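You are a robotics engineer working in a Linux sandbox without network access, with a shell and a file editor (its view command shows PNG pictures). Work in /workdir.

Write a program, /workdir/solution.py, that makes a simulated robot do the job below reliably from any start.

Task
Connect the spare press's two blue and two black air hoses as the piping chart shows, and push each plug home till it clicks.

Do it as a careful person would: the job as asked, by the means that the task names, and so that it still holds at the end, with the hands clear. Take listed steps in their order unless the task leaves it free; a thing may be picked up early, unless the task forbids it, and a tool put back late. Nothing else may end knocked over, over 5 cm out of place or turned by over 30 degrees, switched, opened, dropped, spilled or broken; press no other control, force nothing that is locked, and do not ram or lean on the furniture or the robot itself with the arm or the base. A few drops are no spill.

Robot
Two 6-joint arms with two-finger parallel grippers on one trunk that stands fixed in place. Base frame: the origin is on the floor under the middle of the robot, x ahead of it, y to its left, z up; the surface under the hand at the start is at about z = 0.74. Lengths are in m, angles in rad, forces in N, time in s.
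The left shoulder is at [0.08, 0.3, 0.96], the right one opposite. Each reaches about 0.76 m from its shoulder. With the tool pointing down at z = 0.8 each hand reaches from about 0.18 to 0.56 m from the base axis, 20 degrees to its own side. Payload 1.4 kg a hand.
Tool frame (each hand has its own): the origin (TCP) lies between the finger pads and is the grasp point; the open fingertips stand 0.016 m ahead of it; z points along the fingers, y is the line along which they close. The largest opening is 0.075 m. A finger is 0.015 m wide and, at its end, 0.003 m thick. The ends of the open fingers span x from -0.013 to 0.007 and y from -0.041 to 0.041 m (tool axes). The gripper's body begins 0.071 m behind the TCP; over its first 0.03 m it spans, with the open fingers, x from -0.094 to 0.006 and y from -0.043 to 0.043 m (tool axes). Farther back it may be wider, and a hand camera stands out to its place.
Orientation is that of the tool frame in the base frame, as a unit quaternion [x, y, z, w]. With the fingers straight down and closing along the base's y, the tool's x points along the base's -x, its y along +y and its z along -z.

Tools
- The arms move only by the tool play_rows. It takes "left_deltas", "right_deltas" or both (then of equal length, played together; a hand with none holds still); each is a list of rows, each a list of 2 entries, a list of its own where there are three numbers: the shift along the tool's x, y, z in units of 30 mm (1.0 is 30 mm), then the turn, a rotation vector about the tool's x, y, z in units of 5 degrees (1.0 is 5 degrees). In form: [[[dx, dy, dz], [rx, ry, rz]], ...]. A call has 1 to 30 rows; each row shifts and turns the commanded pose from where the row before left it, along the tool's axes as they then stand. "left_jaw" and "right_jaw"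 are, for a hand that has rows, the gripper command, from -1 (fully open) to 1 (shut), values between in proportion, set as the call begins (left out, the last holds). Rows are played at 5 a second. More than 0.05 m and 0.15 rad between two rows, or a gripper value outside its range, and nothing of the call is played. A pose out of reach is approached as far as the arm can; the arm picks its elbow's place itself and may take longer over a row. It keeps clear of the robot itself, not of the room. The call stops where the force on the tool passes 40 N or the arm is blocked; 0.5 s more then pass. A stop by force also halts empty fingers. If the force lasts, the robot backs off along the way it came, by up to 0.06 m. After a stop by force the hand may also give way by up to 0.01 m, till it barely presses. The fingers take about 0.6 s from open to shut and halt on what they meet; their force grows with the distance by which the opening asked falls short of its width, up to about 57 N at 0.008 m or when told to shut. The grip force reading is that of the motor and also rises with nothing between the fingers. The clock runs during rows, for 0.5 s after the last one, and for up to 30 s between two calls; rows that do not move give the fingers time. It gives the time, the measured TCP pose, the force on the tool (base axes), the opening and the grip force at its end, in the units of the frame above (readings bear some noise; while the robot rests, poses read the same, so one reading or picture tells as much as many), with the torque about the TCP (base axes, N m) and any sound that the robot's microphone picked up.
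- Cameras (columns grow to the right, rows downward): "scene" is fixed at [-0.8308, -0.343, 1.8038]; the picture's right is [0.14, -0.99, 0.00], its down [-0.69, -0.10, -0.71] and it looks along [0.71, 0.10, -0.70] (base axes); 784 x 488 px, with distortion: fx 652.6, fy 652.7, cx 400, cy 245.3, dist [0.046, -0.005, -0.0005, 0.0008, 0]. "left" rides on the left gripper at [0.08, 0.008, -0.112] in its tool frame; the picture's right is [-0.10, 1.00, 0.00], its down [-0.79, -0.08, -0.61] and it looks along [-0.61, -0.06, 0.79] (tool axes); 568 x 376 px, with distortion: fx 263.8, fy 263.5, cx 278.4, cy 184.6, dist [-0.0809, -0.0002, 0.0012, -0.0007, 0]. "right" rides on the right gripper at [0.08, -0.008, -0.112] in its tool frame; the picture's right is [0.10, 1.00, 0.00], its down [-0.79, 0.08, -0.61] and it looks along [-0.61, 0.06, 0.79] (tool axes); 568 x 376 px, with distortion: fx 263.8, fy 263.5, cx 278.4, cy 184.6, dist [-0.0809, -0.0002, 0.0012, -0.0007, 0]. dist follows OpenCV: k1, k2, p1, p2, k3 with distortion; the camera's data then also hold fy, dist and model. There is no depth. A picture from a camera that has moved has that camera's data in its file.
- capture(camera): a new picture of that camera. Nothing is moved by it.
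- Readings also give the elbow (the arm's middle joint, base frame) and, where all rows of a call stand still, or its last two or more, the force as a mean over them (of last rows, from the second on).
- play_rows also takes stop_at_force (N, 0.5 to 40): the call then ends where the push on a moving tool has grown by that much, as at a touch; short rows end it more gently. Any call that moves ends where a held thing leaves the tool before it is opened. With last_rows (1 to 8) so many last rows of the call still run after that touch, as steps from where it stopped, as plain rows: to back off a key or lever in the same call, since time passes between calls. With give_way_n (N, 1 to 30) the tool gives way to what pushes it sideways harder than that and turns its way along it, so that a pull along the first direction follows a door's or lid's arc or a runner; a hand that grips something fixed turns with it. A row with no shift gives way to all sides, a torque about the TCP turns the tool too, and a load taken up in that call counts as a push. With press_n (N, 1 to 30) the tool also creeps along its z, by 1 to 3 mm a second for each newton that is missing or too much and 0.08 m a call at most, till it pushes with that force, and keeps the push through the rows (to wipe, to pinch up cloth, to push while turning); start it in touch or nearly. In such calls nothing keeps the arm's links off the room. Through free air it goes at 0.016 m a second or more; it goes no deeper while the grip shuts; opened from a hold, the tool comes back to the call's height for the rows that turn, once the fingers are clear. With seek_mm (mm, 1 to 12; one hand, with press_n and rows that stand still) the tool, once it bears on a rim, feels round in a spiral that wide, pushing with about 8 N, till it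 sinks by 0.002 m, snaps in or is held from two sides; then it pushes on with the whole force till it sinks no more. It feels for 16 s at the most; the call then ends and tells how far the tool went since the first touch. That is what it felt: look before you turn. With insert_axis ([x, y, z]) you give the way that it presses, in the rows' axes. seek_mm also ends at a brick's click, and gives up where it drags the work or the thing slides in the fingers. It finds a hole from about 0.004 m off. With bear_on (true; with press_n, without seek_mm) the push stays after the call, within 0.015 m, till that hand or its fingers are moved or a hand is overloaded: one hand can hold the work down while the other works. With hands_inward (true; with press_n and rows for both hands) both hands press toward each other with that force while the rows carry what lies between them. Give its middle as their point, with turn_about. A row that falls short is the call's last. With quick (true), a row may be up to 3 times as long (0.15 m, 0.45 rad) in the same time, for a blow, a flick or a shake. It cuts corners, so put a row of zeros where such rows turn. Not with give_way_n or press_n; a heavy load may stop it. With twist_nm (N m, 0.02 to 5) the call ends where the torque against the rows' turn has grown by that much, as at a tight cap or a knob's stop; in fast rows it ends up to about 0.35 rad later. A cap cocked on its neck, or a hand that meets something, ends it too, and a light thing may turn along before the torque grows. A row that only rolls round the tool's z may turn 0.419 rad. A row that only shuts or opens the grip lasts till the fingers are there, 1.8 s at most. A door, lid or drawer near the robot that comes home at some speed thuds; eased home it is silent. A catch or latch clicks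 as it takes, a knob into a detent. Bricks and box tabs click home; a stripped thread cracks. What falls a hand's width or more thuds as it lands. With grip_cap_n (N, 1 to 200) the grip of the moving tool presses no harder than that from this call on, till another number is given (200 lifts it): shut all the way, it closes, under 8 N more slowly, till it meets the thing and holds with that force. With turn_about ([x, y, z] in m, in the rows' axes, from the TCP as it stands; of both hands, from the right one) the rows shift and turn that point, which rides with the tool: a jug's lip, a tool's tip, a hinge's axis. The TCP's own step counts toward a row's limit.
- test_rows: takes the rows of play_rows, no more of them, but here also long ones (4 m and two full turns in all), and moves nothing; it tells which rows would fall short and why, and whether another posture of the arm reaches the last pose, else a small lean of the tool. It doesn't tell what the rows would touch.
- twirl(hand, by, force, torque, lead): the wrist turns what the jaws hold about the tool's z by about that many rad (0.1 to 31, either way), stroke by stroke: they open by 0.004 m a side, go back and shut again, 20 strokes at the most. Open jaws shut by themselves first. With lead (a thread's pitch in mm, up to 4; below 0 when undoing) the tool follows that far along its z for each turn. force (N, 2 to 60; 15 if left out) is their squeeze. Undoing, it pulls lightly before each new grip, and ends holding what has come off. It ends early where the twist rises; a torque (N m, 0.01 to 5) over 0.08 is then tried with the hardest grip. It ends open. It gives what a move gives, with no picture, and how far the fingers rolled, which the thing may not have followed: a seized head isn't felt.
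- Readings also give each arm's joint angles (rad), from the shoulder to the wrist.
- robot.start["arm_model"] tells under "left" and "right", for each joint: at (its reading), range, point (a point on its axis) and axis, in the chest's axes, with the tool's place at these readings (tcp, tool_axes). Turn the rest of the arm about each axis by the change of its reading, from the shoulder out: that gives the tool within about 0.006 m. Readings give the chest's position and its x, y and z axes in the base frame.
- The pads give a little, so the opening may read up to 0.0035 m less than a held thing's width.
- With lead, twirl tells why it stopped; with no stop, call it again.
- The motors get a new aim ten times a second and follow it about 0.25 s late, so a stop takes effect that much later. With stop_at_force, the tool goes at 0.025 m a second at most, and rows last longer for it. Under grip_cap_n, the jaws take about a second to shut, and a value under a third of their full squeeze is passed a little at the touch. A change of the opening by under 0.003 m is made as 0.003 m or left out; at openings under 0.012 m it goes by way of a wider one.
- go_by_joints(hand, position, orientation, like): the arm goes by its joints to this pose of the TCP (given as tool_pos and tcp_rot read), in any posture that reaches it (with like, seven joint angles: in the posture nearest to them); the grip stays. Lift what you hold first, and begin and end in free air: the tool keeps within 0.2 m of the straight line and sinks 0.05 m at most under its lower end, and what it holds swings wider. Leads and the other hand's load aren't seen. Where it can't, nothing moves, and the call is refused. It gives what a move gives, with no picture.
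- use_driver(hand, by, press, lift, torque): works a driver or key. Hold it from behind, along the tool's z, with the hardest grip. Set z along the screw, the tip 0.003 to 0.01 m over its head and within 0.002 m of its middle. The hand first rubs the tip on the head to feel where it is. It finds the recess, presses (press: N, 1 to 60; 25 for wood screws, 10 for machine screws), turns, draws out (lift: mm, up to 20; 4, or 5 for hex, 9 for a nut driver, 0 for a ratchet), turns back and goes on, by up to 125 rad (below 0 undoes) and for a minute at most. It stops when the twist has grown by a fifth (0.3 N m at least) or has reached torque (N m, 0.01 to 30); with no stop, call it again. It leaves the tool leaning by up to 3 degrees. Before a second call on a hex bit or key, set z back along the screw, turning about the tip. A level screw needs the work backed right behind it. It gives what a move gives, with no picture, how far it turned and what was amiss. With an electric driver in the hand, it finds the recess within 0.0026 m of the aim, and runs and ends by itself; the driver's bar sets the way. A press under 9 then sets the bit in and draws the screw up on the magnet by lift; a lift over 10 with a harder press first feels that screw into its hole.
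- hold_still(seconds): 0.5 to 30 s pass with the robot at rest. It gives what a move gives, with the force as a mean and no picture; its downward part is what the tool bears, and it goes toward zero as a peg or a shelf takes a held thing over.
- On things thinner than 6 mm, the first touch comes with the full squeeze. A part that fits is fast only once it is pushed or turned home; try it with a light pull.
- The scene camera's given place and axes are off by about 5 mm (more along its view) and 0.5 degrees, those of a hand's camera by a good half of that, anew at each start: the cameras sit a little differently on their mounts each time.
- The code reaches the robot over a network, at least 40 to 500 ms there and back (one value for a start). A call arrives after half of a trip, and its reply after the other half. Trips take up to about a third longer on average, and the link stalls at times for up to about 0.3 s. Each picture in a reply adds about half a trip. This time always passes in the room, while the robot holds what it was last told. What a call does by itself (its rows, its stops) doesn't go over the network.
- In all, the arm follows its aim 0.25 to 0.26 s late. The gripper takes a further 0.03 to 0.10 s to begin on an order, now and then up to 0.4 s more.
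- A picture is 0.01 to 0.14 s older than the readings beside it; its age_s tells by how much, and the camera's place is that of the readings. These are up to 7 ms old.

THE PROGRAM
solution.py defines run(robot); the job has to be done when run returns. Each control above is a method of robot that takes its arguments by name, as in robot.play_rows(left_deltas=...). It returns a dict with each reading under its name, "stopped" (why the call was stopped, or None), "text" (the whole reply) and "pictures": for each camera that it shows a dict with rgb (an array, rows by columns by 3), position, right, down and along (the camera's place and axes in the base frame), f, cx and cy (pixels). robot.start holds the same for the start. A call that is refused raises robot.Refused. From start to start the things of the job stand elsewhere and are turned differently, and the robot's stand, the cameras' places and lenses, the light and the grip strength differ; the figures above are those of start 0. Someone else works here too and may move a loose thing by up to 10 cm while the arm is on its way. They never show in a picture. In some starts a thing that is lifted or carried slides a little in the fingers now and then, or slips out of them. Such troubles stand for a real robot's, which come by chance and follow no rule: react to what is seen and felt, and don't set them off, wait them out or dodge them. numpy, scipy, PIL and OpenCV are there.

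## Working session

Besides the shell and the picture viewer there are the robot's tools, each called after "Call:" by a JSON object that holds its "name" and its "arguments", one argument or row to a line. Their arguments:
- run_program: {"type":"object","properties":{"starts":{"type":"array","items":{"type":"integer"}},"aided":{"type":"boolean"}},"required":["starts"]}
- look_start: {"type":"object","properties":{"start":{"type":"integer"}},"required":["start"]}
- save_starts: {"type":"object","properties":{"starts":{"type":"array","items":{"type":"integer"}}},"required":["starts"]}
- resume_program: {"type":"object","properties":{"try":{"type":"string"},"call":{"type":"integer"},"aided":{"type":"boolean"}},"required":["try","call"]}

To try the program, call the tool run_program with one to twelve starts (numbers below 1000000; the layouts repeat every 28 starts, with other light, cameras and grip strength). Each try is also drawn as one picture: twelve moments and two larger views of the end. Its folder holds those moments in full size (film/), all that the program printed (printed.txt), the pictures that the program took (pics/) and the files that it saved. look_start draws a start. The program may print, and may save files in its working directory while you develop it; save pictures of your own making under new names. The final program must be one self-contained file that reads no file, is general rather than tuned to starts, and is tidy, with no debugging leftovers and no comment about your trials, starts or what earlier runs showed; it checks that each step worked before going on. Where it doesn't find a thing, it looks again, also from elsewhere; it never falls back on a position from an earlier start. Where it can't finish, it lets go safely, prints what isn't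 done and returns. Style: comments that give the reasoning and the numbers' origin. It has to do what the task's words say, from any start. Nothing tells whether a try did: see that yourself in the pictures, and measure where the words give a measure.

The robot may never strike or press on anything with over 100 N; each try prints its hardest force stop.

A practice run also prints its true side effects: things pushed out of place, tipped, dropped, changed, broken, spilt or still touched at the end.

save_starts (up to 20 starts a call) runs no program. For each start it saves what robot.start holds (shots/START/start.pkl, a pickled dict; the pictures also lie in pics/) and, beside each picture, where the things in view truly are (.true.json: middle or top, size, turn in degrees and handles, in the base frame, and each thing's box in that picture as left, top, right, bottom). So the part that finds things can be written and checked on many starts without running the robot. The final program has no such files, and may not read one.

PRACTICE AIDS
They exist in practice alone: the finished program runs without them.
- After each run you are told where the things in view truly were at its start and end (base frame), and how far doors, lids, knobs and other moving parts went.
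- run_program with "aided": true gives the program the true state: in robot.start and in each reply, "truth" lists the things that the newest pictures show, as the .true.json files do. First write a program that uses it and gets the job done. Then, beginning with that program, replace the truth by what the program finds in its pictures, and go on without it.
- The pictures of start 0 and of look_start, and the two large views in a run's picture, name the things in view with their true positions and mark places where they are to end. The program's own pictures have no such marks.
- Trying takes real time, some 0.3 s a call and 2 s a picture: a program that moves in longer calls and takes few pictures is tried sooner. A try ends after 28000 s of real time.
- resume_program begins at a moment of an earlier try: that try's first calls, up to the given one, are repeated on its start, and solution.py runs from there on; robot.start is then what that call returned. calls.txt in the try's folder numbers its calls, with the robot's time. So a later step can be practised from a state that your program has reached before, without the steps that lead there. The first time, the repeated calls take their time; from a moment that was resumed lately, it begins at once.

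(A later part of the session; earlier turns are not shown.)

```bash
cd /workdir; cat src/50_bench.py src/60_plan.py
```

```text
# ---------------------------------------------------------------- what stands where

PLATFORM = np.array([(-0.08, -0.43, 0.8), (0.16, 0.43, 0.855)])  # the robot's own, seen in the pictures
ROBOT_BOXES = np.array([PLATFORM, [(-0.06, -0.06, 0), (0.06, 0.06, 2.0)],  # with its mast and shoulders
                        *([(0.01, y - 0.05, 0), (0.11, y + 0.05, 1.1)] for y in (-0.3, 0.3))])
# The chart stands somewhere within these, in the press's frame. It leans back at 54 degrees.
CHART_BOXES = np.array([[(-0.27, 0.07 + 0.72 * rise, 0), (0.27, 0.45, rise)] for rise in np.arange(0.015, 0.28, 0.025)])
CELL, CORNER, CELLS = 2.5 * MM, np.array([-0.6, -1.1]), (640, 880)
GRID = np.dstack([*np.moveaxis(CORNER + CELL * np.moveaxis(np.indices(CELLS), 0, -1), -1, 0), np.full(CELLS, LYING_Z)])
TRAVEL_Z = 0.85  # the fingertips then pass over seated plugs and all of the press but its knob


def cells_of(X):
    i = np.clip((X[..., :2] - CORNER) / CELL + 0.5, 0, np.array(CELLS) - 1).astype(int)
    return i[..., 0], i[..., 1]


def hand_points(hand, poses, opening):
    """Points on the underside of the hand and its camera at these frames."""
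    z = np.r_[16:-45:-6, -53, -62] * MM
    thick, far = (np.interp(-z, -FINGER[:, 0], FINGER[:, i]) for i in (1, 2))
    far = np.minimum(far, -0.0185 + 0.95 * z)  # the slanting edge as it collides is straight
    points = [np.c_[FINGER_BACK + (far - FINGER_BACK) * k, s * (opening / 2 + thick * (1 - 0.7 * k)), z]
              for s in (-1, 1) for k in (0, 0.5, 1)]
    points.append([(x, y, -0.071) for x in np.linspace(-0.094, 0.006, 5) for y in (-0.05, -0.025, 0, 0.025, 0.05)])
    ball = unit([(x, y, z) for x in (-1, 0, 1) for y in (-1, 0, 1) for z in (0, 1) if x or y or z])
    points += [(0.084, 0, -0.117) + 0.022 * ball, [(0.03, 0, -0.11), (0.05, 0, -0.11)]]
    R, p = poses[..., :3, :3], poses[..., :3, 3]
    # A wrist motor sticks out on the side away from the shoulder.
    wrist = p - R @ WRIST_TO_TCP
    motor = wrist + 0.11 * level(heading_of(wrist - arm_base(hand))) - 0.04 * UP
    return np.concatenate([np.vstack(points) @ np.swapaxes(R, -1, -2) + p[..., None, :], motor[..., None, :]], -2)


class Bench:
    """Keeps the press's place and both arms' joint offsets up to date from the pictures (a Kalman filter),
    and knows how high things stand everywhere."""

    PRESS, ARM = slice(18, 21), {'left': slice(0, 9), 'right': slice(9, 18)}

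    def __init__(self, robot):
        self.arms = {hand: Arm(robot, hand) for hand in SIDE}
        self.place = None  # x, y and yaw of the press
        unsure = np.r_[np.array([0.6, 0.9, 0.8, 3, 2, 3]) * DEG, np.array([3, 4, 2]) * MM]
        self.spread = np.diag(np.r_[unsure, unsure, 0.05, 0.05, 0.2] ** 2)
        self.plugged = set()
        self.chart = None  # the press's frame when it was found: the chart stands behind that
        self.loose = []
        self.ground = {name: np.zeros(CELLS, np.float32) for name in ('seen', 'table', *COLOURS)}  # as last seen

    @property
    def press(self):
        return frame(spin(2, self.place[2]), (*self.place[:2], TABLE))

    def expect(self, arm):
        """The camera's frame relative to the press, and how that changes with the unknowns."""
        def view(change):
            x, y, yaw = self.place + change[self.PRESS]
            camera = arm.pose_with(arm.error + change[self.ARM[arm.hand]]) @ arm.mount
            return inverse(frame(spin(2, yaw), (x, y, TABLE))) @ camera
        expected = view(np.zeros(21))
        return expected, np.array([untwist(inverse(expected) @ view(1e-5 * e)) for e in np.eye(21)]).T / 1e-5

    def learn(self, miss, H, noise):
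        gain = self.spread @ H.T @ np.linalg.inv(H @ self.spread @ H.T + noise)
        change = gain @ miss
        self.spread -= gain @ H @ self.spread
        self.place = self.place + change[self.PRESS]
        for arm in self.arms.values():
            arm.error = arm.error + change[self.ARM[arm.hand]]

    def doubt_press(self, distance):
        self.spread[self.PRESS, self.PRESS] += np.diag([distance, distance, distance / 0.15]) ** 2

    def doubt_arm(self, arm):
        """The offsets change a little with the posture."""
        own = self.ARM[arm.hand]
        self.spread[own, own] += np.diag(np.array([0.02, 0.06, 0.06, 0.15, 0.15, 0.1, 0, 0, 0]) * DEG) ** 2

    def observe(self, arm, shot, search=False):
        """Finds the press in the picture and learns from it. Returns the camera's frame relative to it, or None."""
        unmodelled, fit = spread_of(0.3 * DEG, 1.2 * MM), None
        if self.place is not None:
            expected, H = self.expect(arm)
            spread = H @ self.spread @ H.T + unmodelled
            fit = fit_press(shot, [expected], expected, 4 * spread, self.plugged)
            if fit is None and shot.shows(shot.project(PRESS_EDGES.point, expected)).mean() > 0.2:
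                near = np.random.default_rng(0).multivariate_normal(np.zeros(6), 2 * spread + spread_of(DEG, 4 * MM), 1500)
                fit = fit_press(shot, climb(shot, expected @ twist(near), 30), expected, 25 * spread, self.plugged)
        if fit is None and search:
            starts = search_press(shot)
            fit = fit_press(shot, starts, starts[0], spread_of(5 * DEG, 0.03), self.plugged, 60) if len(starts) else None
            if fit is not None:
                press = shot.pose @ inverse(fit[0])
                if press[2, 2] < np.cos(12 * DEG) or abs(press[2, 3] - TABLE) > 0.05:
                    return None
                self.place = np.r_[press[:2, 3], heading_of(press[:3, 0])]
                self.doubt_press(0.03)
        if fit is None:
            return None
        seen, noise = fit[0], np.linalg.inv(fit[1] + np.linalg.inv(spread_of(5 * DEG, 0.03))) + unmodelled
        expected, H = self.expect(arm)
        miss = untwist(inverse(expected) @ seen)
        if miss @ np.linalg.solve(H @ self.spread @ H.T + noise, miss) > 40:
            self.doubt_press(0.01)  # too far off for chance: it has been moved
        self.learn(miss, H, noise)
        shot.pose = arm.pose @ arm.mount
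        return seen

    def touched_table(self, arm):
        """Learns from fingertips that rest on the table."""
        def height(change):
            pose = arm.pose_with(arm.error + change[self.ARM[arm.hand]])
            return apply(pose, [(x, s * arm.opening / 2, FINGERTIP) for x in (-0.007, FINGER_BACK) for s in (-1, 1)])[:, 2].min()
        now = height(np.zeros(21))
        self.doubt_arm(arm)
        self.learn(np.array([TABLE - now]), np.array([[(height(1e-5 * e) - now) / 1e-5 for e in np.eye(21)]]), np.eye(1) * (0.5 * MM) ** 2)

    def look(self, arm, search=False):
        shot = arm.look()
        shot.view = self.observe(arm, shot, search)
        if self.place is not None and arm.held is None:
            self.note_table(shot)
        return shot

    def in_sight(self, shot, X, pose=None):
        """Which points the picture shows, near enough and not behind the press or the platform."""
        pose = shot.pose if pose is None else pose
        eye, back = pose[:3, 3], inverse(self.press)
        seen = shot.shows(shot.project(X, pose)) & (np.linalg.norm(X - eye, axis=1) < min(0.52, 2.4 * (eye[2] - TABLE)))
        seen[seen] = ~hidden_by(PLATFORM[None], X[seen], eye, 4 * MM)
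        seen[seen] = ~hidden_by(PRESS_BOXES[1:], apply(back, X[seen]), apply(back, eye), MM)
        return seen

    def note_table(self, shot):
        """Enters what lies on the table in this picture, in place of what was known there."""
        low, high = (cells_of(shot.pose[:3, 3] + d) for d in (-0.42, 0.42))
        window = np.s_[low[0]:high[0], low[1]:high[1]]
        places = GRID[window]
        seen = self.in_sight(shot, places.reshape(-1, 3)).reshape(places.shape[:2])
        uv, ground = shot.project(places[seen]), {}
        for name in ('table', 'metal', *COLOURS):
            ground[name] = np.zeros(seen.shape, np.float32)
            ground[name][seen] = sample(shot.maps[name], uv)
        for name, known in self.ground.items():
            known[window][seen] = ground[name][seen] if name in ground else 1
        old = [plug for plug in self.loose if not self.in_sight(shot, apply(plug.pose, patch((-32, 0, 30), (-14, 14)))).all()]
        new = [plug for plug in spot_plugs(shot, places, ground) if not self.is_seated(shot, plug)]
        for plug in new:
            same = [other for other in old if other.colour == plug.colour and np.linalg.norm(other.place - plug.place) < 0.03]
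            if same:
                old.remove(min(same, key=lambda other: np.linalg.norm(other.place - plug.place)))
        self.loose = old + new

    def forget_hose(self, plug):
        """Takes the hose of this plug off the map, as it is about to be moved."""
        _, parts = cv2.connectedComponents(cv2.dilate((self.ground[plug.colour] > 0.35).astype(np.uint8), np.ones((3, 3))))
        own = parts[cells_of(apply(plug.pose, patch((-12, -18, -24), (-3, 0, 3))))]
        hose = ndimage.binary_dilation(np.isin(parts, own[own > 0]), iterations=3)
        gone = [other for other in self.loose if other.colour == plug.colour and hose[cells_of(apply(other.pose, (-0.015, 0, 0)))]]
        for other in gone:
            hose[cells_of(apply(other.pose, patch(range(-20, 26, 2), range(-12, 13, 2))))] = True
        self.loose = [other for other in self.loose if other not in gone and other is not plug]
        self.ground['table'][hose], self.ground[plug.colour][hose] = 1, 0

    def is_seated(self, shot, plug):
        """Whether what was taken for a plug on the table is one in a port, in the same line of sight."""
        eye = shot.pose[:3, 3]
        return any(np.linalg.norm(np.cross(apply(self.press, mouth(port) - [0, 0.01, 0]) - eye, unit(plug.place - eye))) < 0.012
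                   for port in self.plugged)

    def fixtures(self):
        """Everything that the hands must keep off: a frame, and boxes in it."""
        known = [(np.eye(4), ROBOT_BOXES)]
        if self.place is not None:
            known.append((self.press, PRESS_BOXES))
        if self.chart is not None:
            known.append((self.chart, CHART_BOXES))
        return known

    def gaps(self, X):
        """For each box of the fixtures: how far the points lie beside it, and how far above its top."""
        for T, boxes in self.fixtures():
            x, y, z = np.moveaxis(apply(inverse(T), X).astype(np.float32), -1, 0)
            for low, high in boxes.astype(np.float32):
                across, along = np.maximum(low[0] - x, x - high[0]), np.maximum(low[1] - y, y - high[1])
                yield np.hypot(across.clip(0), along.clip(0)) + np.maximum(across, along).clip(max=0), z - high[2]

    def too_low(self, hand, poses, opening, margin):
        """By how much the hand at these frames has to rise to keep the margin; below 0 where it is clear."""
        return np.max([np.where(beside < margin, margin - above, -1).max(-1)
                       for beside, above in self.gaps(hand_points(hand, poses, opening))], axis=0)

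    def room(self, X):
        """How far points are from the nearest fixture."""
        return np.min([np.maximum(beside, above) for beside, above in self.gaps(X)], axis=0)

    def clearance(self, hand, poses, opening):
        """How far the hand at these frames is from the nearest fixture; -1 where the arm can't reach."""
        kept = np.full(poses.shape[:-2], -1.0)
        reached = joint_room(self.arms[hand].angles(poses)) > 0.05
        kept[reached] = self.room(hand_points(hand, poses[reached], opening)).min(-1)
        return kept

    def route(self, arm, start, goal, opening, height, lane=None):
        """Frames round the shoulder from above the start to above the goal, at that height at least.

        With lane, they keep that far in front of the press's middle while they pass it.
        """
        ends = np.array([polar(arm.hand, start), polar(arm.hand, goal)])
        way = np.linspace(*ends, int(np.abs((ends[1] - ends[0]) / [0.06, 0.02, 1, 0.12, 0.12, 0.12]).max()) + 3)
        for _ in range(0 if lane is None else 40):
            u, v, _ = apply(inverse(self.press), from_polar(arm.hand, way)[:, :3, 3]).T
            behind = (v > -lane + 2 * np.maximum(np.abs(u) - 0.24, 0)) & (way[:, 1] > 0.17)
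            way[1:-1, 1] -= 0.008 * behind[1:-1]
        floor = way[:, 2] + self.too_low(arm.hand, from_polar(arm.hand, way), opening, 0.02)
        way[:, 2] = np.maximum(way[:, 2], ndimage.maximum_filter1d(np.maximum(floor, height), 7))
        for _ in range(25):  # up there the arm reaches less far, and the wrist bends down less
            q = arm.angles(from_polar(arm.hand, way))
            way[:, 1] -= 0.01 * ~(q[:, 2] > JOINT_LOW[2] - 0.05)
            way[:, 4] += 2 * DEG * (q[:, 3] > JOINT_HIGH[3] - 0.06)
        return from_polar(arm.hand, way)

    def travel(self, arm, goal, opening=None, height=TRAVEL_Z, lane=None, step=0.04):
        """Takes the hand up, round its shoulder and down to the frame."""
        poses = self.route(arm, arm.pose, goal, max(arm.opening, opening or 0), height, lane)
        if poses[0, 2, 3] > arm.pose[2, 3] + 0.005:
            # It rises straight at first, since the fingers may stand between things.
            clear = shifted(arm.pose, min(poses[0, 2, 3] - arm.pose[2, 3], 0.11) * UP)
            arm.follow([between(arm.pose, clear, 0.25), between(arm.pose, clear, 0.6), between(clear, poses[0], 0.5), poses[0]])
        arm.follow(poses[1:], step, opening)
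        if poses[-1, 2, 3] > goal[2, 3] + 0.005:
            arm.settle(poses[-1], 0.004, tries=1)
            arm.follow([between(poses[-1], goal, 0.5), goal], 0.015)
        self.doubt_arm(arm)

    def park(self, arm):
        """Puts an arm out of the other's way, if it isn't."""
        if arm.pose[1, 3] * SIDE[arm.hand] < 0.26 or arm.pose[2, 3] < 0.93:
            self.travel(arm, from_polar(arm.hand, np.array([SIDE[arm.hand] * 15 * DEG, 0.23, 0.99, 0, 0, 0])))

    def use(self, hand):
        self.park(self.arms['left' if hand == 'right' else 'right'])
        return self.arms[hand]


# ---------------------------------------------------------------- planning holds

HOME = 0.01  # how deep the nose goes into a port
SEAT_PITCHES = np.array([12, 6, 18]) * DEG
HOVER = 0.06  # from so high above its grip the camera sees a plug clear of the fingers
REGRIP = 3.0  # the cost of one more grip; a finger that has to land on another hose costs about 1.5


def grip_frame(place, heading, flip, pitch, roll=0.0):
    """The tool's frame round a lying plug, with the fingertips on the table. With flip, the hand faces its hose.

    The more upright the fingers, the farther back they must hold for their slanting edges to clear the press.
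    """
    behind = 3 * MM - 0.01 * pitch if flip else 0.012 - 0.019 * max(pitch, 0)
    p = place - behind * level(np.asarray(heading))
    p[..., 2] = TABLE + FINGERTIP * np.cos(pitch) + FINGER_BACK * np.abs(np.sin(pitch))
    return frame(attitude(heading + flip * np.pi, pitch, roll), p)


def usual_hold(flip, pitch):
    """A plug's frame in tool axes after such a grip."""
    place = np.array([0, 0, LYING_Z])
    return inverse(grip_frame(place, 0.0, flip, pitch)) @ frame(np.eye(3), place)


def port_frame(port, depth):
    """A plug's frame in the press's, with its tip that far inside the port."""
    return frame(spin(2, np.pi / 2), mouth(port) + np.multiply.outer(np.asarray(depth) - TIP, [0, 1, 0]))


def seat_room(bench, hand, port, pitch):
    """The hand's clearance while it seats a plug; below 0 if it can't."""
    held = usual_hold(0, pitch)
    poses = bench.press @ port_frame(port, [-0.005, 0]) @ inverse(held)
    q = bench.arms[hand].angles(poses[-1])
    if joint_room(q) < 0.06:
        return -1
    aim = q + jacobian(hand, q, held[:3, 3]).T @ bench.press[:3, 1] * 22 / STIFFNESS
    return bench.clearance(hand, poses, 0.014).min() if joint_room(aim + [0, 0, 0.15, 0, 0, 0]) > 0.03 else -1


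def seaters(bench, port):
    """The hands and pitches that can seat a plug in the port, each with a cost."""
    ways = {}
    for hand in SIDE:
        # Far from the shoulder and across its line, the wrist gives more under the push.
        offset = apply(inverse(bench.press), arm_base(hand)) - mouth(port)
        awkward = 3 * max(np.hypot(*offset[:2]) - 0.42, 0) + 0.4 * abs(offset[0] / np.hypot(*offset[:2]))
        for i, pitch in enumerate(SEAT_PITCHES):
            room = seat_room(bench, hand, port, pitch)
            if room > 0.001:
                ways[hand, pitch] = awkward + 0.1 * i + tightness(room)
    return ways


def tightness(room):
    """A cost for coming that near to a fixture. The platform's place is known to about 5 mm."""
    return np.where(room > 0.001, 1.5 * rescale(room, 0.016, 0) ** 2, np.inf)


class Grip:
    """A way to take a plug."""

    def __init__(self, plug, hand, flip, pitch, roll):
        self.plug, self.hand, self.flip, self.pitch, self.roll = plug, hand, flip, pitch, roll

    def frame(self, pose, aside=0.0):
        return grip_frame(apply(pose, (0, aside, 0)), heading_of(pose[:3, 0]), self.flip, self.pitch, self.roll)


def grips_for(bench, plug):
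    """Every way to take the plug that keeps the hand clear, with its cost."""
    opening, aside = plug.faces[0] - plug.faces[1], np.mean(plug.faces)
    for hand in SIDE:
        for flip in (0, 1):
            grips = [Grip(plug, hand, flip, pitch, roll) for pitch in (*SEAT_PITCHES, 0.0, -10 * DEG, 28 * DEG)
                     for roll in (0.0, -10 * DEG, 10 * DEG)]
            poses = np.array([grip.frame(plug.pose, aside) for grip in grips])
            room = np.minimum(*(bench.clearance(hand, shifted(poses, z * UP), opening) for z in (0, HOVER)))
            slack = joint_room(bench.arms[hand].angles(poses))
            for grip, cost in zip(grips, tightness(room) + rescale(slack, 0.25, 0.05)):
                if np.isfinite(cost):
                    yield grip, cost + 1.5 * plug.crowding + 3 * abs(grip.roll) + abs(grip.pitch - SEAT_PITCHES[0]) + 3 * (1 - plug.score)


class Spots:
    """Places and headings at which a hose may be laid down, each with a cost."""

    def __init__(self, bench):
        self.bench = bench
        u, v, turn = (a.ravel() for a in np.meshgrid(np.arange(-0.52, 0.53, 0.04), np.arange(-0.28, 0.13, 0.04),
                                                     np.arange(-180, 180, 15) * DEG))
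        frames = bench.press @ frame(spin(2, turn + np.pi / 2), np.c_[u, v, np.full(len(u), LYING_Z - TABLE)])

        def strip(xs, ys):
            return patch(xs, ys) @ np.swapaxes(frames[:, :3, :3], 1, 2) + frames[:, None, :3, 3]

        # The hose comes to lie as a U behind its plug, to either side; it is dragged in from farther behind.
        ends, loop, run = strip((-40, 0, 40), (-70, -35, 0, 35, 70)), strip((-90, -140, -190), (-50, 0, 50)), strip((-240, -290), (-30, 30))
        hoses = np.minimum(4 * blur(np.maximum(*(bench.ground[colour] for colour in COLOURS)), 8), 1)
        off = 1 - blur(np.maximum(bench.ground['table'], 0.6 * (1 - bench.ground['seen'])), 4)
        cost = np.zeros(len(u))
        for X, weight in ((ends, 3.0), (loop, 2.0), (run, 0.7)):
            cost += weight * (2 * hoses[cells_of(X)] + 2 * off[cells_of(X)] + 3 * rescale(bench.room(X), 0.03, 0)).mean(1)
        keep = np.argsort(cost)[:2500]
        self.frames, self.cost, self.u, self.v, self.turn = frames[keep], cost[keep], u[keep], v[keep], turn[keep]
        self.known = {}

    def reach(self, hand, flip, pitch, sway=0.0):
        """The cost of having the hand round a plug at each spot, if the plug is turned by up to sway."""
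        if (hand, flip, pitch, sway) not in self.known:
            costs = []
            for turn in {-sway, sway}:
                poses = grip_frame(self.frames[:, :3, 3], heading_of(self.frames[:, :3, 0]) + turn, flip, pitch)
                slack = joint_room(self.bench.arms[hand].angles(poses))
                costs.append(tightness(self.bench.clearance(hand, poses, 0.03) - 0.015) + rescale(slack, 0.4, 0.05))
            self.known[hand, flip, pitch, sway] = np.max(costs, axis=0)
        return self.known[hand, flip, pitch, sway]

    def staging(self, port):
        """The cost of each spot as the one from which a plug is taken to the port."""
        out = np.sign(PORT_U[port]) * self.u
        hands = {hand for hand, _ in seaters(self.bench, port)} or set(SIDE)
        cost = np.min([self.reach(hand, 0, SEAT_PITCHES[0], 25 * DEG) for hand in hands], axis=0)
        return np.where(out > 0.27, self.cost + cost + 0.6 * np.abs(self.turn) + 3 * np.abs(self.v + 0.06) + 3 * np.abs(out - 0.36), np.inf)

    def best(self, grip, port):
        """Where to lay a plug held so, on its way to the port: a frame, and the cost with all further grips."""
        final, here = self.staging(port), self.reach(grip.hand, grip.flip, grip.pitch)
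        # Failing a staging spot, any spot will do from which another grip reaches one.
        onward = [self.cost + self.reach(hand, flip, SEAT_PITCHES[0], 25 * DEG) + REGRIP
                  + (self.reach(hand, flip, SEAT_PITCHES[0]) + final).min() for hand in SIDE for flip in (0, 1)]
        total = here + np.min([final, *onward], axis=0)
        return self.frames[total.argmin()], total.min() + REGRIP
```

```bash
cd /workdir; cat src/65_hands.py src/70_job.py
```

```text
# ---------------------------------------------------------------- handling a plug

HIGH_Z, LOW_Z = 1.03, 0.84  # at the first a hose hangs clear of the table, at the second it trails on it
LYING = np.array([1e-4, 5 * DEG, 8 * DEG, 5 * MM, 5 * MM, 0.5 * MM])  # how far off a guess may be, for fit_plug
PINCHED = np.array([1e-4, 5 * DEG, 2 * DEG, 3 * MM, 1 * MM, 0.5 * MM])
SLID = np.array([1e-4, 8 * DEG, 1 * DEG, 5 * MM, 0.5 * MM, 5 * MM])


class Handling:
    """One hand's dealings with one plug."""

    def __init__(self, bench, grip):
        self.bench, self.grip, self.colour = bench, grip, grip.plug.colour
        self.arm = bench.use(grip.hand)
        self.bias = np.eye(4)  # what a fit in the hand is off by, where it has only the plug's size to go by

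    def sight(self, near, within):
        """Looks for the plug again. Returns it with its frame fitted finely."""
        shot = self.bench.look(self.arm)
        close = [plug for plug in self.bench.loose if plug.colour == self.colour and plug.pose[:3, 0] @ near[:3, 0] > 0.7
                 and np.linalg.norm(plug.place - near[:3, 3]) < within and self.bench.in_sight(shot, plug.place[None])[0]]
        if not close:
            raise Setback('the plug is not where it was')
        plug = min(close, key=lambda plug: np.linalg.norm(plug.place - near[:3, 3]))
        pose, found = fit_plug(shot, self.colour, shot.pose, plug.pose, LYING)
        if found > 0.4:
            plug.pose = pose
        return plug

    def touch_down(self, goal):
        """Lowers the hand in small steps till it no longer follows. Returns whether it has met something."""
        arm = self.arm
        for height in np.arange(4, -18, -3.5) * MM:
            before = arm.pose[2, 3]
            arm.follow([shifted(goal, height * UP)], 0.012, free=False)
            if before - arm.pose[2, 3] < 1.2 * MM and arm.pose[2, 3] > goal[2, 3] + height + 2.5 * MM:
                return True
        return False

    def take(self):
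        bench, arm, grip = self.bench, self.arm, self.grip
        plug = grip.plug
        bench.travel(arm, shifted(grip.frame(plug.pose), HOVER * UP), 0.03)
        plug = grip.plug = self.sight(plug.pose, 0.035)
        opening, aside = plug.faces[0] - plug.faces[1], np.mean(plug.faces)
        goal = grip.frame(plug.pose, aside)
        if bench.clearance(arm.hand, goal[None], opening)[0] < MM:
            raise Setback('there is no room for the hand')
        arm.follow([shifted(goal, 0.045 * UP), shifted(goal, 0.024 * UP)], 0.015, opening)
        pose = self.sight(plug.pose, 0.015).pose
        for _ in range(3):
            goal = grip.frame(pose, aside)
            arm.settle(shifted(goal, 0.016 * UP), 1.2 * MM)
            arm.follow([shifted(goal, 0.008 * UP)], 0.012, free=False)
            if not self.touch_down(goal):
                raise Setback('the fingers find no table')
            if bench.room(arm.pose[:3, 3] - 0.01 * UP) > 0.012:
                bench.touched_table(arm)
            pose = self.sight(pose, 0.015).pose
            miss = untwist(inverse(arm.pose) @ grip.frame(pose, aside))
            if abs(miss[3]) < 2 * MM and abs(miss[4]) < 3 * MM and abs(miss[2]) < 8 * DEG:
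                break
            arm.follow([shifted(arm.pose, 0.016 * UP)], 0.012)
        bench.forget_hose(plug)
        guess = inverse(arm.pose) @ pose
        arm.grip(SHUT)
        # The pads centre the plug and turn it along themselves.
        along = unit(guess[:3, 0] * [1, 0, 1])
        across = np.array([0, np.sign(guess[1, 1]), 0])
        arm.held = frame(np.c_[along, across, np.cross(along, across)], guess[:3, 3] * [1, 0, 1])
        if not 0.0095 < arm.opening < 0.016:
            raise Setback('the fingers hold no plug, or more than one')
        arm.follow([shifted(arm.pose, z * UP) for z in (0.015, 0.04)], 0.012)
        shot = arm.look()  # out of the hand's deep shadow
        arm.held, found = fit_plug(shot, self.colour, arm.mount, arm.held, PINCHED)
        if found < 0.35:
            raise Setback('the plug does not show in the fingers')
        self.bias = inverse(fit_plug(shot, self.colour, arm.mount, arm.held, SLID)[0]) @ arm.held
        self.mark = cone_shift(shot, self.colour, inverse(arm.held) @ arm.mount)

    def look(self):
        """A picture with the plug in hand. Allows for it if it has slid."""
        arm = self.arm
        if arm.opening < 0.0095:
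            raise Setback('the plug has slipped out')
        shot = self.bench.look(arm)
        if abs(cone_shift(shot, self.colour, inverse(arm.held) @ arm.mount) - self.mark) > 0.7:
            held, found = fit_plug(shot, self.colour, arm.mount, arm.held, SLID, (10, 6, 4, 3, 2, 1.5))
            if found < 0.45:
                raise Setback('the plug has turned in the fingers')
            arm.held = held @ self.bias
            self.mark = cone_shift(shot, self.colour, inverse(arm.held) @ arm.mount)
        return shot

    def release(self):
        arm = self.arm
        arm.relax()
        arm.grip(0.023)
        arm.held = None
        arm.follow([shifted(arm.pose, z * UP) for z in (0.01, 0.025, 0.05)], 0.015, free=False)

    def lay(self, spot, high=True):
        """Lays the hose down with the plug at that frame, drawing it in so that the rest trails behind."""
        bench, arm = self.bench, self.arm
        goal = self.grip.frame(spot)
        runs = shifted(goal, np.array([-back * spot[:3, 0] + z * UP for back, z in ((0.1, 0.17), (0.09, 0.09), (0.06, 0.04), (0.02, 0.02))]))
        for _ in range(5):  # a shorter run, where the hand has no room for all of it
            tight = bench.clearance(arm.hand, runs, 0.014) < 0.012
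            runs[:, :2, 3] += 0.4 * tight.any() * (goal[:2, 3] - runs[:, :2, 3])
        bench.travel(arm, runs[0], None, HIGH_Z if high else LOW_Z, 0.03 if high else 0.11, 0.03)
        if arm.opening < 0.0095:
            raise Setback('the plug has slipped out')
        arm.follow([*runs[1:], shifted(goal, 0.01 * UP)], 0.015)
        self.touch_down(goal)
        self.release()

    def depth(self, port):
        """The held plug's tip relative to the port's mouth, and the press's frame as this picture has it."""
        arm, shot = self.arm, self.look()
        press = self.bench.press if shot.view is None else arm.pose @ arm.mount @ inverse(shot.view)
        return apply(inverse(press) @ arm.pose @ arm.held, (TIP, 0, 0)) - mouth(port), press

    def line_up(self, port, offset):
        """Brings the tip before the port by sight. Returns the tool's frame for the first touch."""
        arm = self.arm
        for depth, within in ((-0.005, 1.5 * MM), (-0.004, 0.7 * MM), (-0.003, 0.7 * MM), (-0.003, 1 * MM)):
            tip, press = self.depth(port)
            line = shifted(press @ port_frame(port, 0) @ inverse(arm.held), press[:3, :3] @ offset)
            if np.hypot(*(tip - offset)[::2]) < within and tip[1] > -0.0065 and depth > -0.005:
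                break
            arm.settle(shifted(line, depth * press[:3, 1]), 0.5 * MM, apply(arm.held, (TIP, 0, 0)), 3)
        return line, press[:3, 1]

    def seat(self, port):
        bench, arm = self.bench, self.arm
        goal = bench.press @ port_frame(port, -0.012) @ inverse(arm.held)
        while bench.clearance(arm.hand, goal[None], 0.014)[0] < 0.008 and apply(inverse(bench.press) @ goal @ arm.held, (TIP, 0, 0))[1] < MOUTH_V - 0.005:
            goal = shifted(goal, MM * bench.press[:3, 1])
        bench.travel(arm, shifted(goal, 0.05 * UP), None, LOW_Z, 0.11, 0.025)
        for height in (0.025, 0.0):
            above = self.depth(port)[1] @ inverse(bench.press) @ goal
            arm.follow([shifted(above, (height + 0.012) * UP), shifted(above, height * UP)], 0.012)
        snaps = arm.snaps
        for offset in np.array([(0, 0, 0), (0, 0, 0), (0, 0, -2), (0, 0, 2), (2, 0, 0), (-2, 0, 0)]) * MM:
            line, way = self.line_up(port, offset)
            point = apply(arm.held, (TIP, 0, 0))
            tips = []
            for forces in ((2, 4), (8, 13)):
                for force in forces:
                    arm.push(line, point, force * way)
                tips.append(self.depth(port)[0])
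            if arm.snaps > snaps or tips[1][1] - tips[0][1] > 1.3 * MM:
                for force in (15.5, *np.arange(17, 26.5, 0.9)):
                    if arm.snaps > snaps:
                        break
                    arm.push(line, point, force * way)
                if arm.snaps > snaps:
                    bench.plugged.add(port)
                    self.depth(port)
                    self.release()
                    return
            else:
                # It stands on the port's rim, which tells how far from the camera the tip really is.
                ray = unit(point - arm.mount[:3, 3])
                arm.held = shifted(arm.held, ray * np.clip(-tips[0][1] / (way @ arm.pose[:3, :3] @ ray), -6 * MM, 6 * MM))
            arm.relax()
            arm.follow([shifted(arm.pose, -0.006 * way)], 0.012, free=False)
        raise Setback(f'the plug does not go into port {port}')


# ---------------------------------------------------------------- the job

# The piping chart: each hose's colour, its port on a cylinder and its port on the valve.
HOSES = (('black', 'LEFT B', '3'), ('black', 'RIGHT B', '4'), ('blue', 'LEFT A', '1'), ('blue', 'RIGHT A', '2'))
MOST_SHIFT = 0.04  # the press may be moved by 5 cm, and seating the plugs may add a little


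def viewpoint(hand, place, height=0.96, turn=0.0, pitch=0.0):
    """A tool frame from which the camera has the place on the table above the fingers in its picture."""
    x, y = place[:2] - arm_base(hand)[:2]
    return from_polar(hand, np.array([np.clip(np.arctan2(y, x), -2.3, 2.3), np.clip(np.hypot(x, y) - 0.02, 0.24, 0.43),
                                      height, turn, pitch, 0.0]))


class Job:
    def __init__(self, robot):
        self.bench = Bench(robot)

    def calibrate_cameras(self):
        for arm in self.bench.arms.values():
            arm.mount, _ = fit_mount(arm.look(), arm.given_mount)

    def find_press(self):
        bench = self.bench
        for bearing in (None, -30, 40, 0, 75, -55):
            for hand, arm in bench.arms.items():
                if bearing is not None:
                    bench.use(hand)
                    bench.travel(arm, from_polar(hand, np.array([bearing * DEG * SIDE[hand], 0.25, 0.99, 0, 0, 0])), 0.02)
                if bench.look(arm, search=True).view is not None:
                    bench.chart = bench.press
                    return
        raise Setback('the press is nowhere to be seen')

    def calibrate_arms(self):
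        bench = self.bench
        for hand in sorted(SIDE, key=lambda hand: np.linalg.norm(bench.place[:2] - arm_base(hand)[:2])):
            if np.linalg.norm(bench.place[:2] - arm_base(hand)[:2]) < 0.62:
                arm = bench.use(hand)
                for u, height, turn, pitch in ((-0.1, 0.95, 0, 0), (0, 0.92, 30, 10), (0.1, 0.95, 0, 0), (0, 0.92, -30, 0)):
                    bench.travel(arm, viewpoint(hand, apply(bench.press, (u, -0.03, 0)), height, turn * DEG, pitch * DEG), 0.02)
                    bench.look(arm, search=True)

    def zone(self, us, vs):
        """Points that cover that part of the table, in the press's frame."""
        u, v = np.meshgrid(np.arange(min(us), max(us) + MM, 0.025), np.arange(min(vs), max(vs) + MM, 0.025))
        X = apply(self.bench.press, np.c_[u.ravel(), v.ravel(), np.full(u.size, LYING_Z - TABLE)])
        return X[self.bench.room(X) > 0]

    def scan(self, X, enough=lambda: False, least=0.03):
        """Looks at the points from above, each time from where most of the rest shows."""
        bench, views = self.bench, []
        for hand, arm in bench.arms.items():
            poses = from_polar(hand, np.array([(SIDE[hand] * bearing * DEG, distance, 0.96, turn * DEG, 0, 0) for bearing in range(-60, 136, 15)
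                                               for distance in (0.23, 0.3, 0.37, 0.44) for turn in (-60, 0, 60)]))
            for pose in poses[(bench.clearance(hand, poses, 0.02) > 0.04) & (poses[:, 1, 3] * SIDE[hand] > -0.05)]:
                camera = pose @ arm.mount
                # A plug has to show as a whole.
                shown = np.linalg.norm(X - camera[:3, 3], axis=1) < 0.45
                for d in patch((-20, 20), (-20, 20)):
                    shown &= bench.in_sight(arm.shot, X + d, camera)
                views.append((arm, pose, shown))
        rest = np.ones(len(X), bool)
        while not enough():
            arm, pose, shown = max(views, key=lambda view: (view[2] & rest).mean() / (1 + np.linalg.norm(view[0].pose[:3, 3] - view[1][:3, 3])))
            if (shown & rest).mean() <= least:
                return
            bench.travel(bench.use(arm.hand), pose, 0.02)
            bench.look(arm)
            rest &= ~shown

    def choose(self, plugs, port, direct):
        """The best way to bring one of the plugs nearer to the port: a grip, and where to lay it, or None to seat it."""
        bench, options = self.bench, []
        ways = seaters(bench, port) if direct else {}
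        grips = [(grip, cost) for plug in plugs for grip, cost in grips_for(bench, plug)]
        options += [(cost + ways[grip.hand, grip.pitch], grip, None) for grip, cost in grips
                    if (grip.hand, grip.pitch) in ways and not grip.flip and not grip.roll]
        if not options or min(option[0] for option in options) > REGRIP:
            spots, best = Spots(bench), {}
            for grip, cost in sorted(grips, key=lambda item: -item[1]):
                best[grip.hand, grip.flip] = grip, cost
            for grip, cost in best.values():
                spot, more = spots.best(grip, port)
                options.append((cost + more, grip, spot))
        if not options or not np.isfinite(min(option[0] for option in options)):
            raise Setback('no plug can be taken')
        return min(options, key=lambda option: option[0])[1:]

    def bring(self, plugs, port, direct):
        grip, spot = self.choose(plugs, port, direct)
        handling = Handling(self.bench, grip)
        handling.take()
        if spot is None:
            handling.seat(port)
        else:
            handling.lay(spot)
        X = self.zone((-0.56, 0.56), (-0.4, 0.16))
        self.stale = X[np.min([np.linalg.norm(X - apply(T, (-0.04, 0, 0)), axis=1)
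                               for T in (grip.plug.pose, spot if spot is not None else self.bench.press @ port_frame(port, HOME))], axis=0) < 0.17]

    def room_wanted(self):
        """How far each end of the press should go back for the hand to fit between the ports and the platform."""
        bench, start = self.bench, self.bench.place
        ports = [port for port in PORT_U if port not in bench.plugged]
        best = -np.inf, None
        for left, right in sorted(np.ndindex(9, 9), key=lambda steps: sum(steps) + max(steps)):
            left, right = 0.006 * left, 0.006 * right
            moved = bench.chart @ frame(spin(2, (right - left) / 0.36), (0, (left + right) / 2, 0))
            if left + right > 2 * MOST_SHIFT:
                continue
            bench.place = np.r_[moved[:2, 3], heading_of(moved[:3, 0])]
            room = min(max(seat_room(bench, hand, port, SEAT_PITCHES[1]) for hand in SIDE) for port in ports)
            best = max(best, (room, (left, right)))
            if room > 0.011:
                break
        bench.place = start
        return best[1]

    def shove(self, port, distance):
        """Slides one end of the press back, with the side of the shut fingers against that port's fitting."""
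        bench, way, options = self.bench, self.bench.press[:3, 1], []
        for hand in SIDE:
            for facing in (1, -1):
                point = np.array([-3, 4.5 * facing, 6]) * MM
                for pitch in (0.0, 12 * DEG, -8 * DEG):
                    R = attitude(heading_of(facing * bench.press[:3, 0]), pitch)
                    line = frame(R, apply(bench.press, mouth(port)) - R @ point)
                    q = bench.arms[hand].angles(shifted(line, distance * way))
                    room = bench.clearance(hand, shifted(line, np.outer([-0.012], way)), SHUT)[0]
                    if room > 0.002 and joint_room(q) > 0:
                        aim = q + jacobian(hand, q, point).T @ way * 24 / STIFFNESS
                        options.append((min(room, 0.012) * 40 + min(joint_room(aim), 0.4) - abs(pitch), hand, line, point))
        if not options:
            raise Setback('the press cannot be reached')
        _, hand, line, point = max(options, key=lambda option: option[0])
        arm, near = bench.use(hand), -0.009 * way
        bench.travel(arm, shifted(line, near + 0.06 * UP), SHUT)
        before = bench.press
        bench.look(arm)
        line = bench.press @ inverse(before) @ line
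        arm.follow([shifted(line, near + z * UP) for z in (0.03, 0.012)], 0.012)
        arm.settle(shifted(line, near), 1.5 * MM)
        arm.follow([line], 0.012, free=False)
        for force in (4, 9, 13):
            arm.push(line, point, force * way)
        start = last = way @ apply(arm.pose, point)
        for _ in range(40):  # the force grows only while the press stands still
            arm.push(line, point, force * way)
            now = way @ apply(arm.pose, point)
            if now - start > distance + 0.3 * MM * (force - 13) or force > 26:
                break
            force, last = force + 0.9 * (now - last < 2.5 * MM), now
        arm.relax()
        arm.follow([shifted(arm.pose, -0.012 * way), shifted(arm.pose, -0.012 * way + 0.05 * UP)], 0.012, free=False)
        bench.doubt_press(0.02)
        bench.place = bench.place + np.r_[0.35 * way[:2], np.sign(PORT_U[port]) / 0.275] * max(now - start, 0)
        self.look_at_press(arm, PORT_U[port] / 2)

    def look_at_press(self, arm, u=0.0):
        bench = self.bench
        for turn in (0, 30, -30):
            bench.travel(arm, viewpoint(arm.hand, apply(bench.press, (u, -0.03, 0)), 0.95, turn * DEG), 0.02)
            if bench.look(arm, search=True).view is not None:
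                return
        raise Setback('the press is out of sight')

    def make_room(self):
        bench, wanted = self.bench, np.array(self.room_wanted())
        for _ in range(8):
            now = inverse(bench.chart) @ bench.press
            short = wanted - apply(now, [(-0.18, 0, 0), (0.18, 0, 0)])[:, 1]
            room = min(max(seat_room(bench, hand, port, SEAT_PITCHES[1]) for hand in SIDE) for port in PORT_U)
            spare = MOST_SHIFT - np.linalg.norm(now[:2, 3])
            if room > 0.009 or short.max() < 0.003 or spare < 0.002:
                return
            self.shove(('LEFT A', 'RIGHT A')[short.argmax()], min(short.max() + 0.004, 0.03, spare / 0.5))

    def side_zone(self, side):
        return self.zone((side * 0.16, side * 0.52), (-0.36, 0.12))

    def plugs_at(self, colour, side, beyond):
        """The loose plugs of that colour which lie so far or farther to that side of the press's middle."""
        back = inverse(self.bench.press)
        return [plug for plug in self.bench.loose if plug.colour == colour and side * apply(back, plug.place)[0] > beyond]

    def step(self):
        """Does the next thing that is wanted. Returns False when nothing is."""
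        bench = self.bench
        # Both hoses of a colour lie at one end of the press, so one has to go to the other end. With one
        # at each end, there is no doubt later which plugs belong together. The tighter end is cleared first.
        for colour in COLOURS[::1 if bench.place[1] < 0 else -1]:
            ends = {int(np.sign(PORT_U[outer])): outer for kind, outer, _ in HOSES if kind == colour}
            if not bench.plugged & set(ends.values()):
                counts = {side: len(self.plugs_at(colour, side, 0.2)) for side in ends}
                side = min(counts, key=counts.get)
                if counts[side] == 0 or counts[-side] > 2 > counts[side] or len(self.plugs_at(colour, -side, -0.2)) > 2 > counts[side]:
                    self.bring(self.plugs_at(colour, -side, -0.2), ends[side], False)
                    return True
        # Black first, as its ports lie between the blue ones; the outer port first, so that the
        # other plug trails on the open table beyond the press's end.
        for colour, outer, inner in HOSES:
            side = np.sign(PORT_U[outer])
            for port in (outer, inner):
                if port not in bench.plugged:
                    self.bring(self.plugs_at(colour, side, -0.1), port, True)
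                    return True
        return False

    def recover(self):
        """Lets go of whatever is held, as low as there is room, and lifts the hands."""
        bench = self.bench
        for arm in bench.arms.values():
            if arm.held is not None:
                arm.relax()
                if arm.opening > 0.004:
                    drop = np.arange(0, arm.pose[2, 3] - TABLE - 0.022, 0.01)
                    clear = np.minimum.accumulate(bench.clearance(arm.hand, shifted(arm.pose, -np.outer(drop, UP)), 0.025)) > 0.006
                    if clear.any():
                        arm.follow([shifted(arm.pose, -drop[clear][-1] * UP)], 0.015, free=False)
                arm.grip(0.023)
                arm.held = None
            if arm.pose[2, 3] < TRAVEL_Z:
                arm.follow([shifted(arm.pose, z * UP) for z in (0.02, 0.05)], 0.015, free=False)

    def run(self):
        bench = self.bench
        self.calibrate_cameras()
        self.find_press()
        self.calibrate_arms()
        self.make_room()
        self.stale = self.zone((-0.52, 0.52), (-0.36, 0.12))
        for _ in range(40):
            try:
                self.scan(self.stale, least=0.015)
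                if not self.step():
                    break
            except Setback as why:
                print(why)
                self.recover()
                self.stale = self.zone((-0.52, 0.52), (-0.36, 0.12))
        for arm in bench.arms.values():
            bench.park(arm)
```

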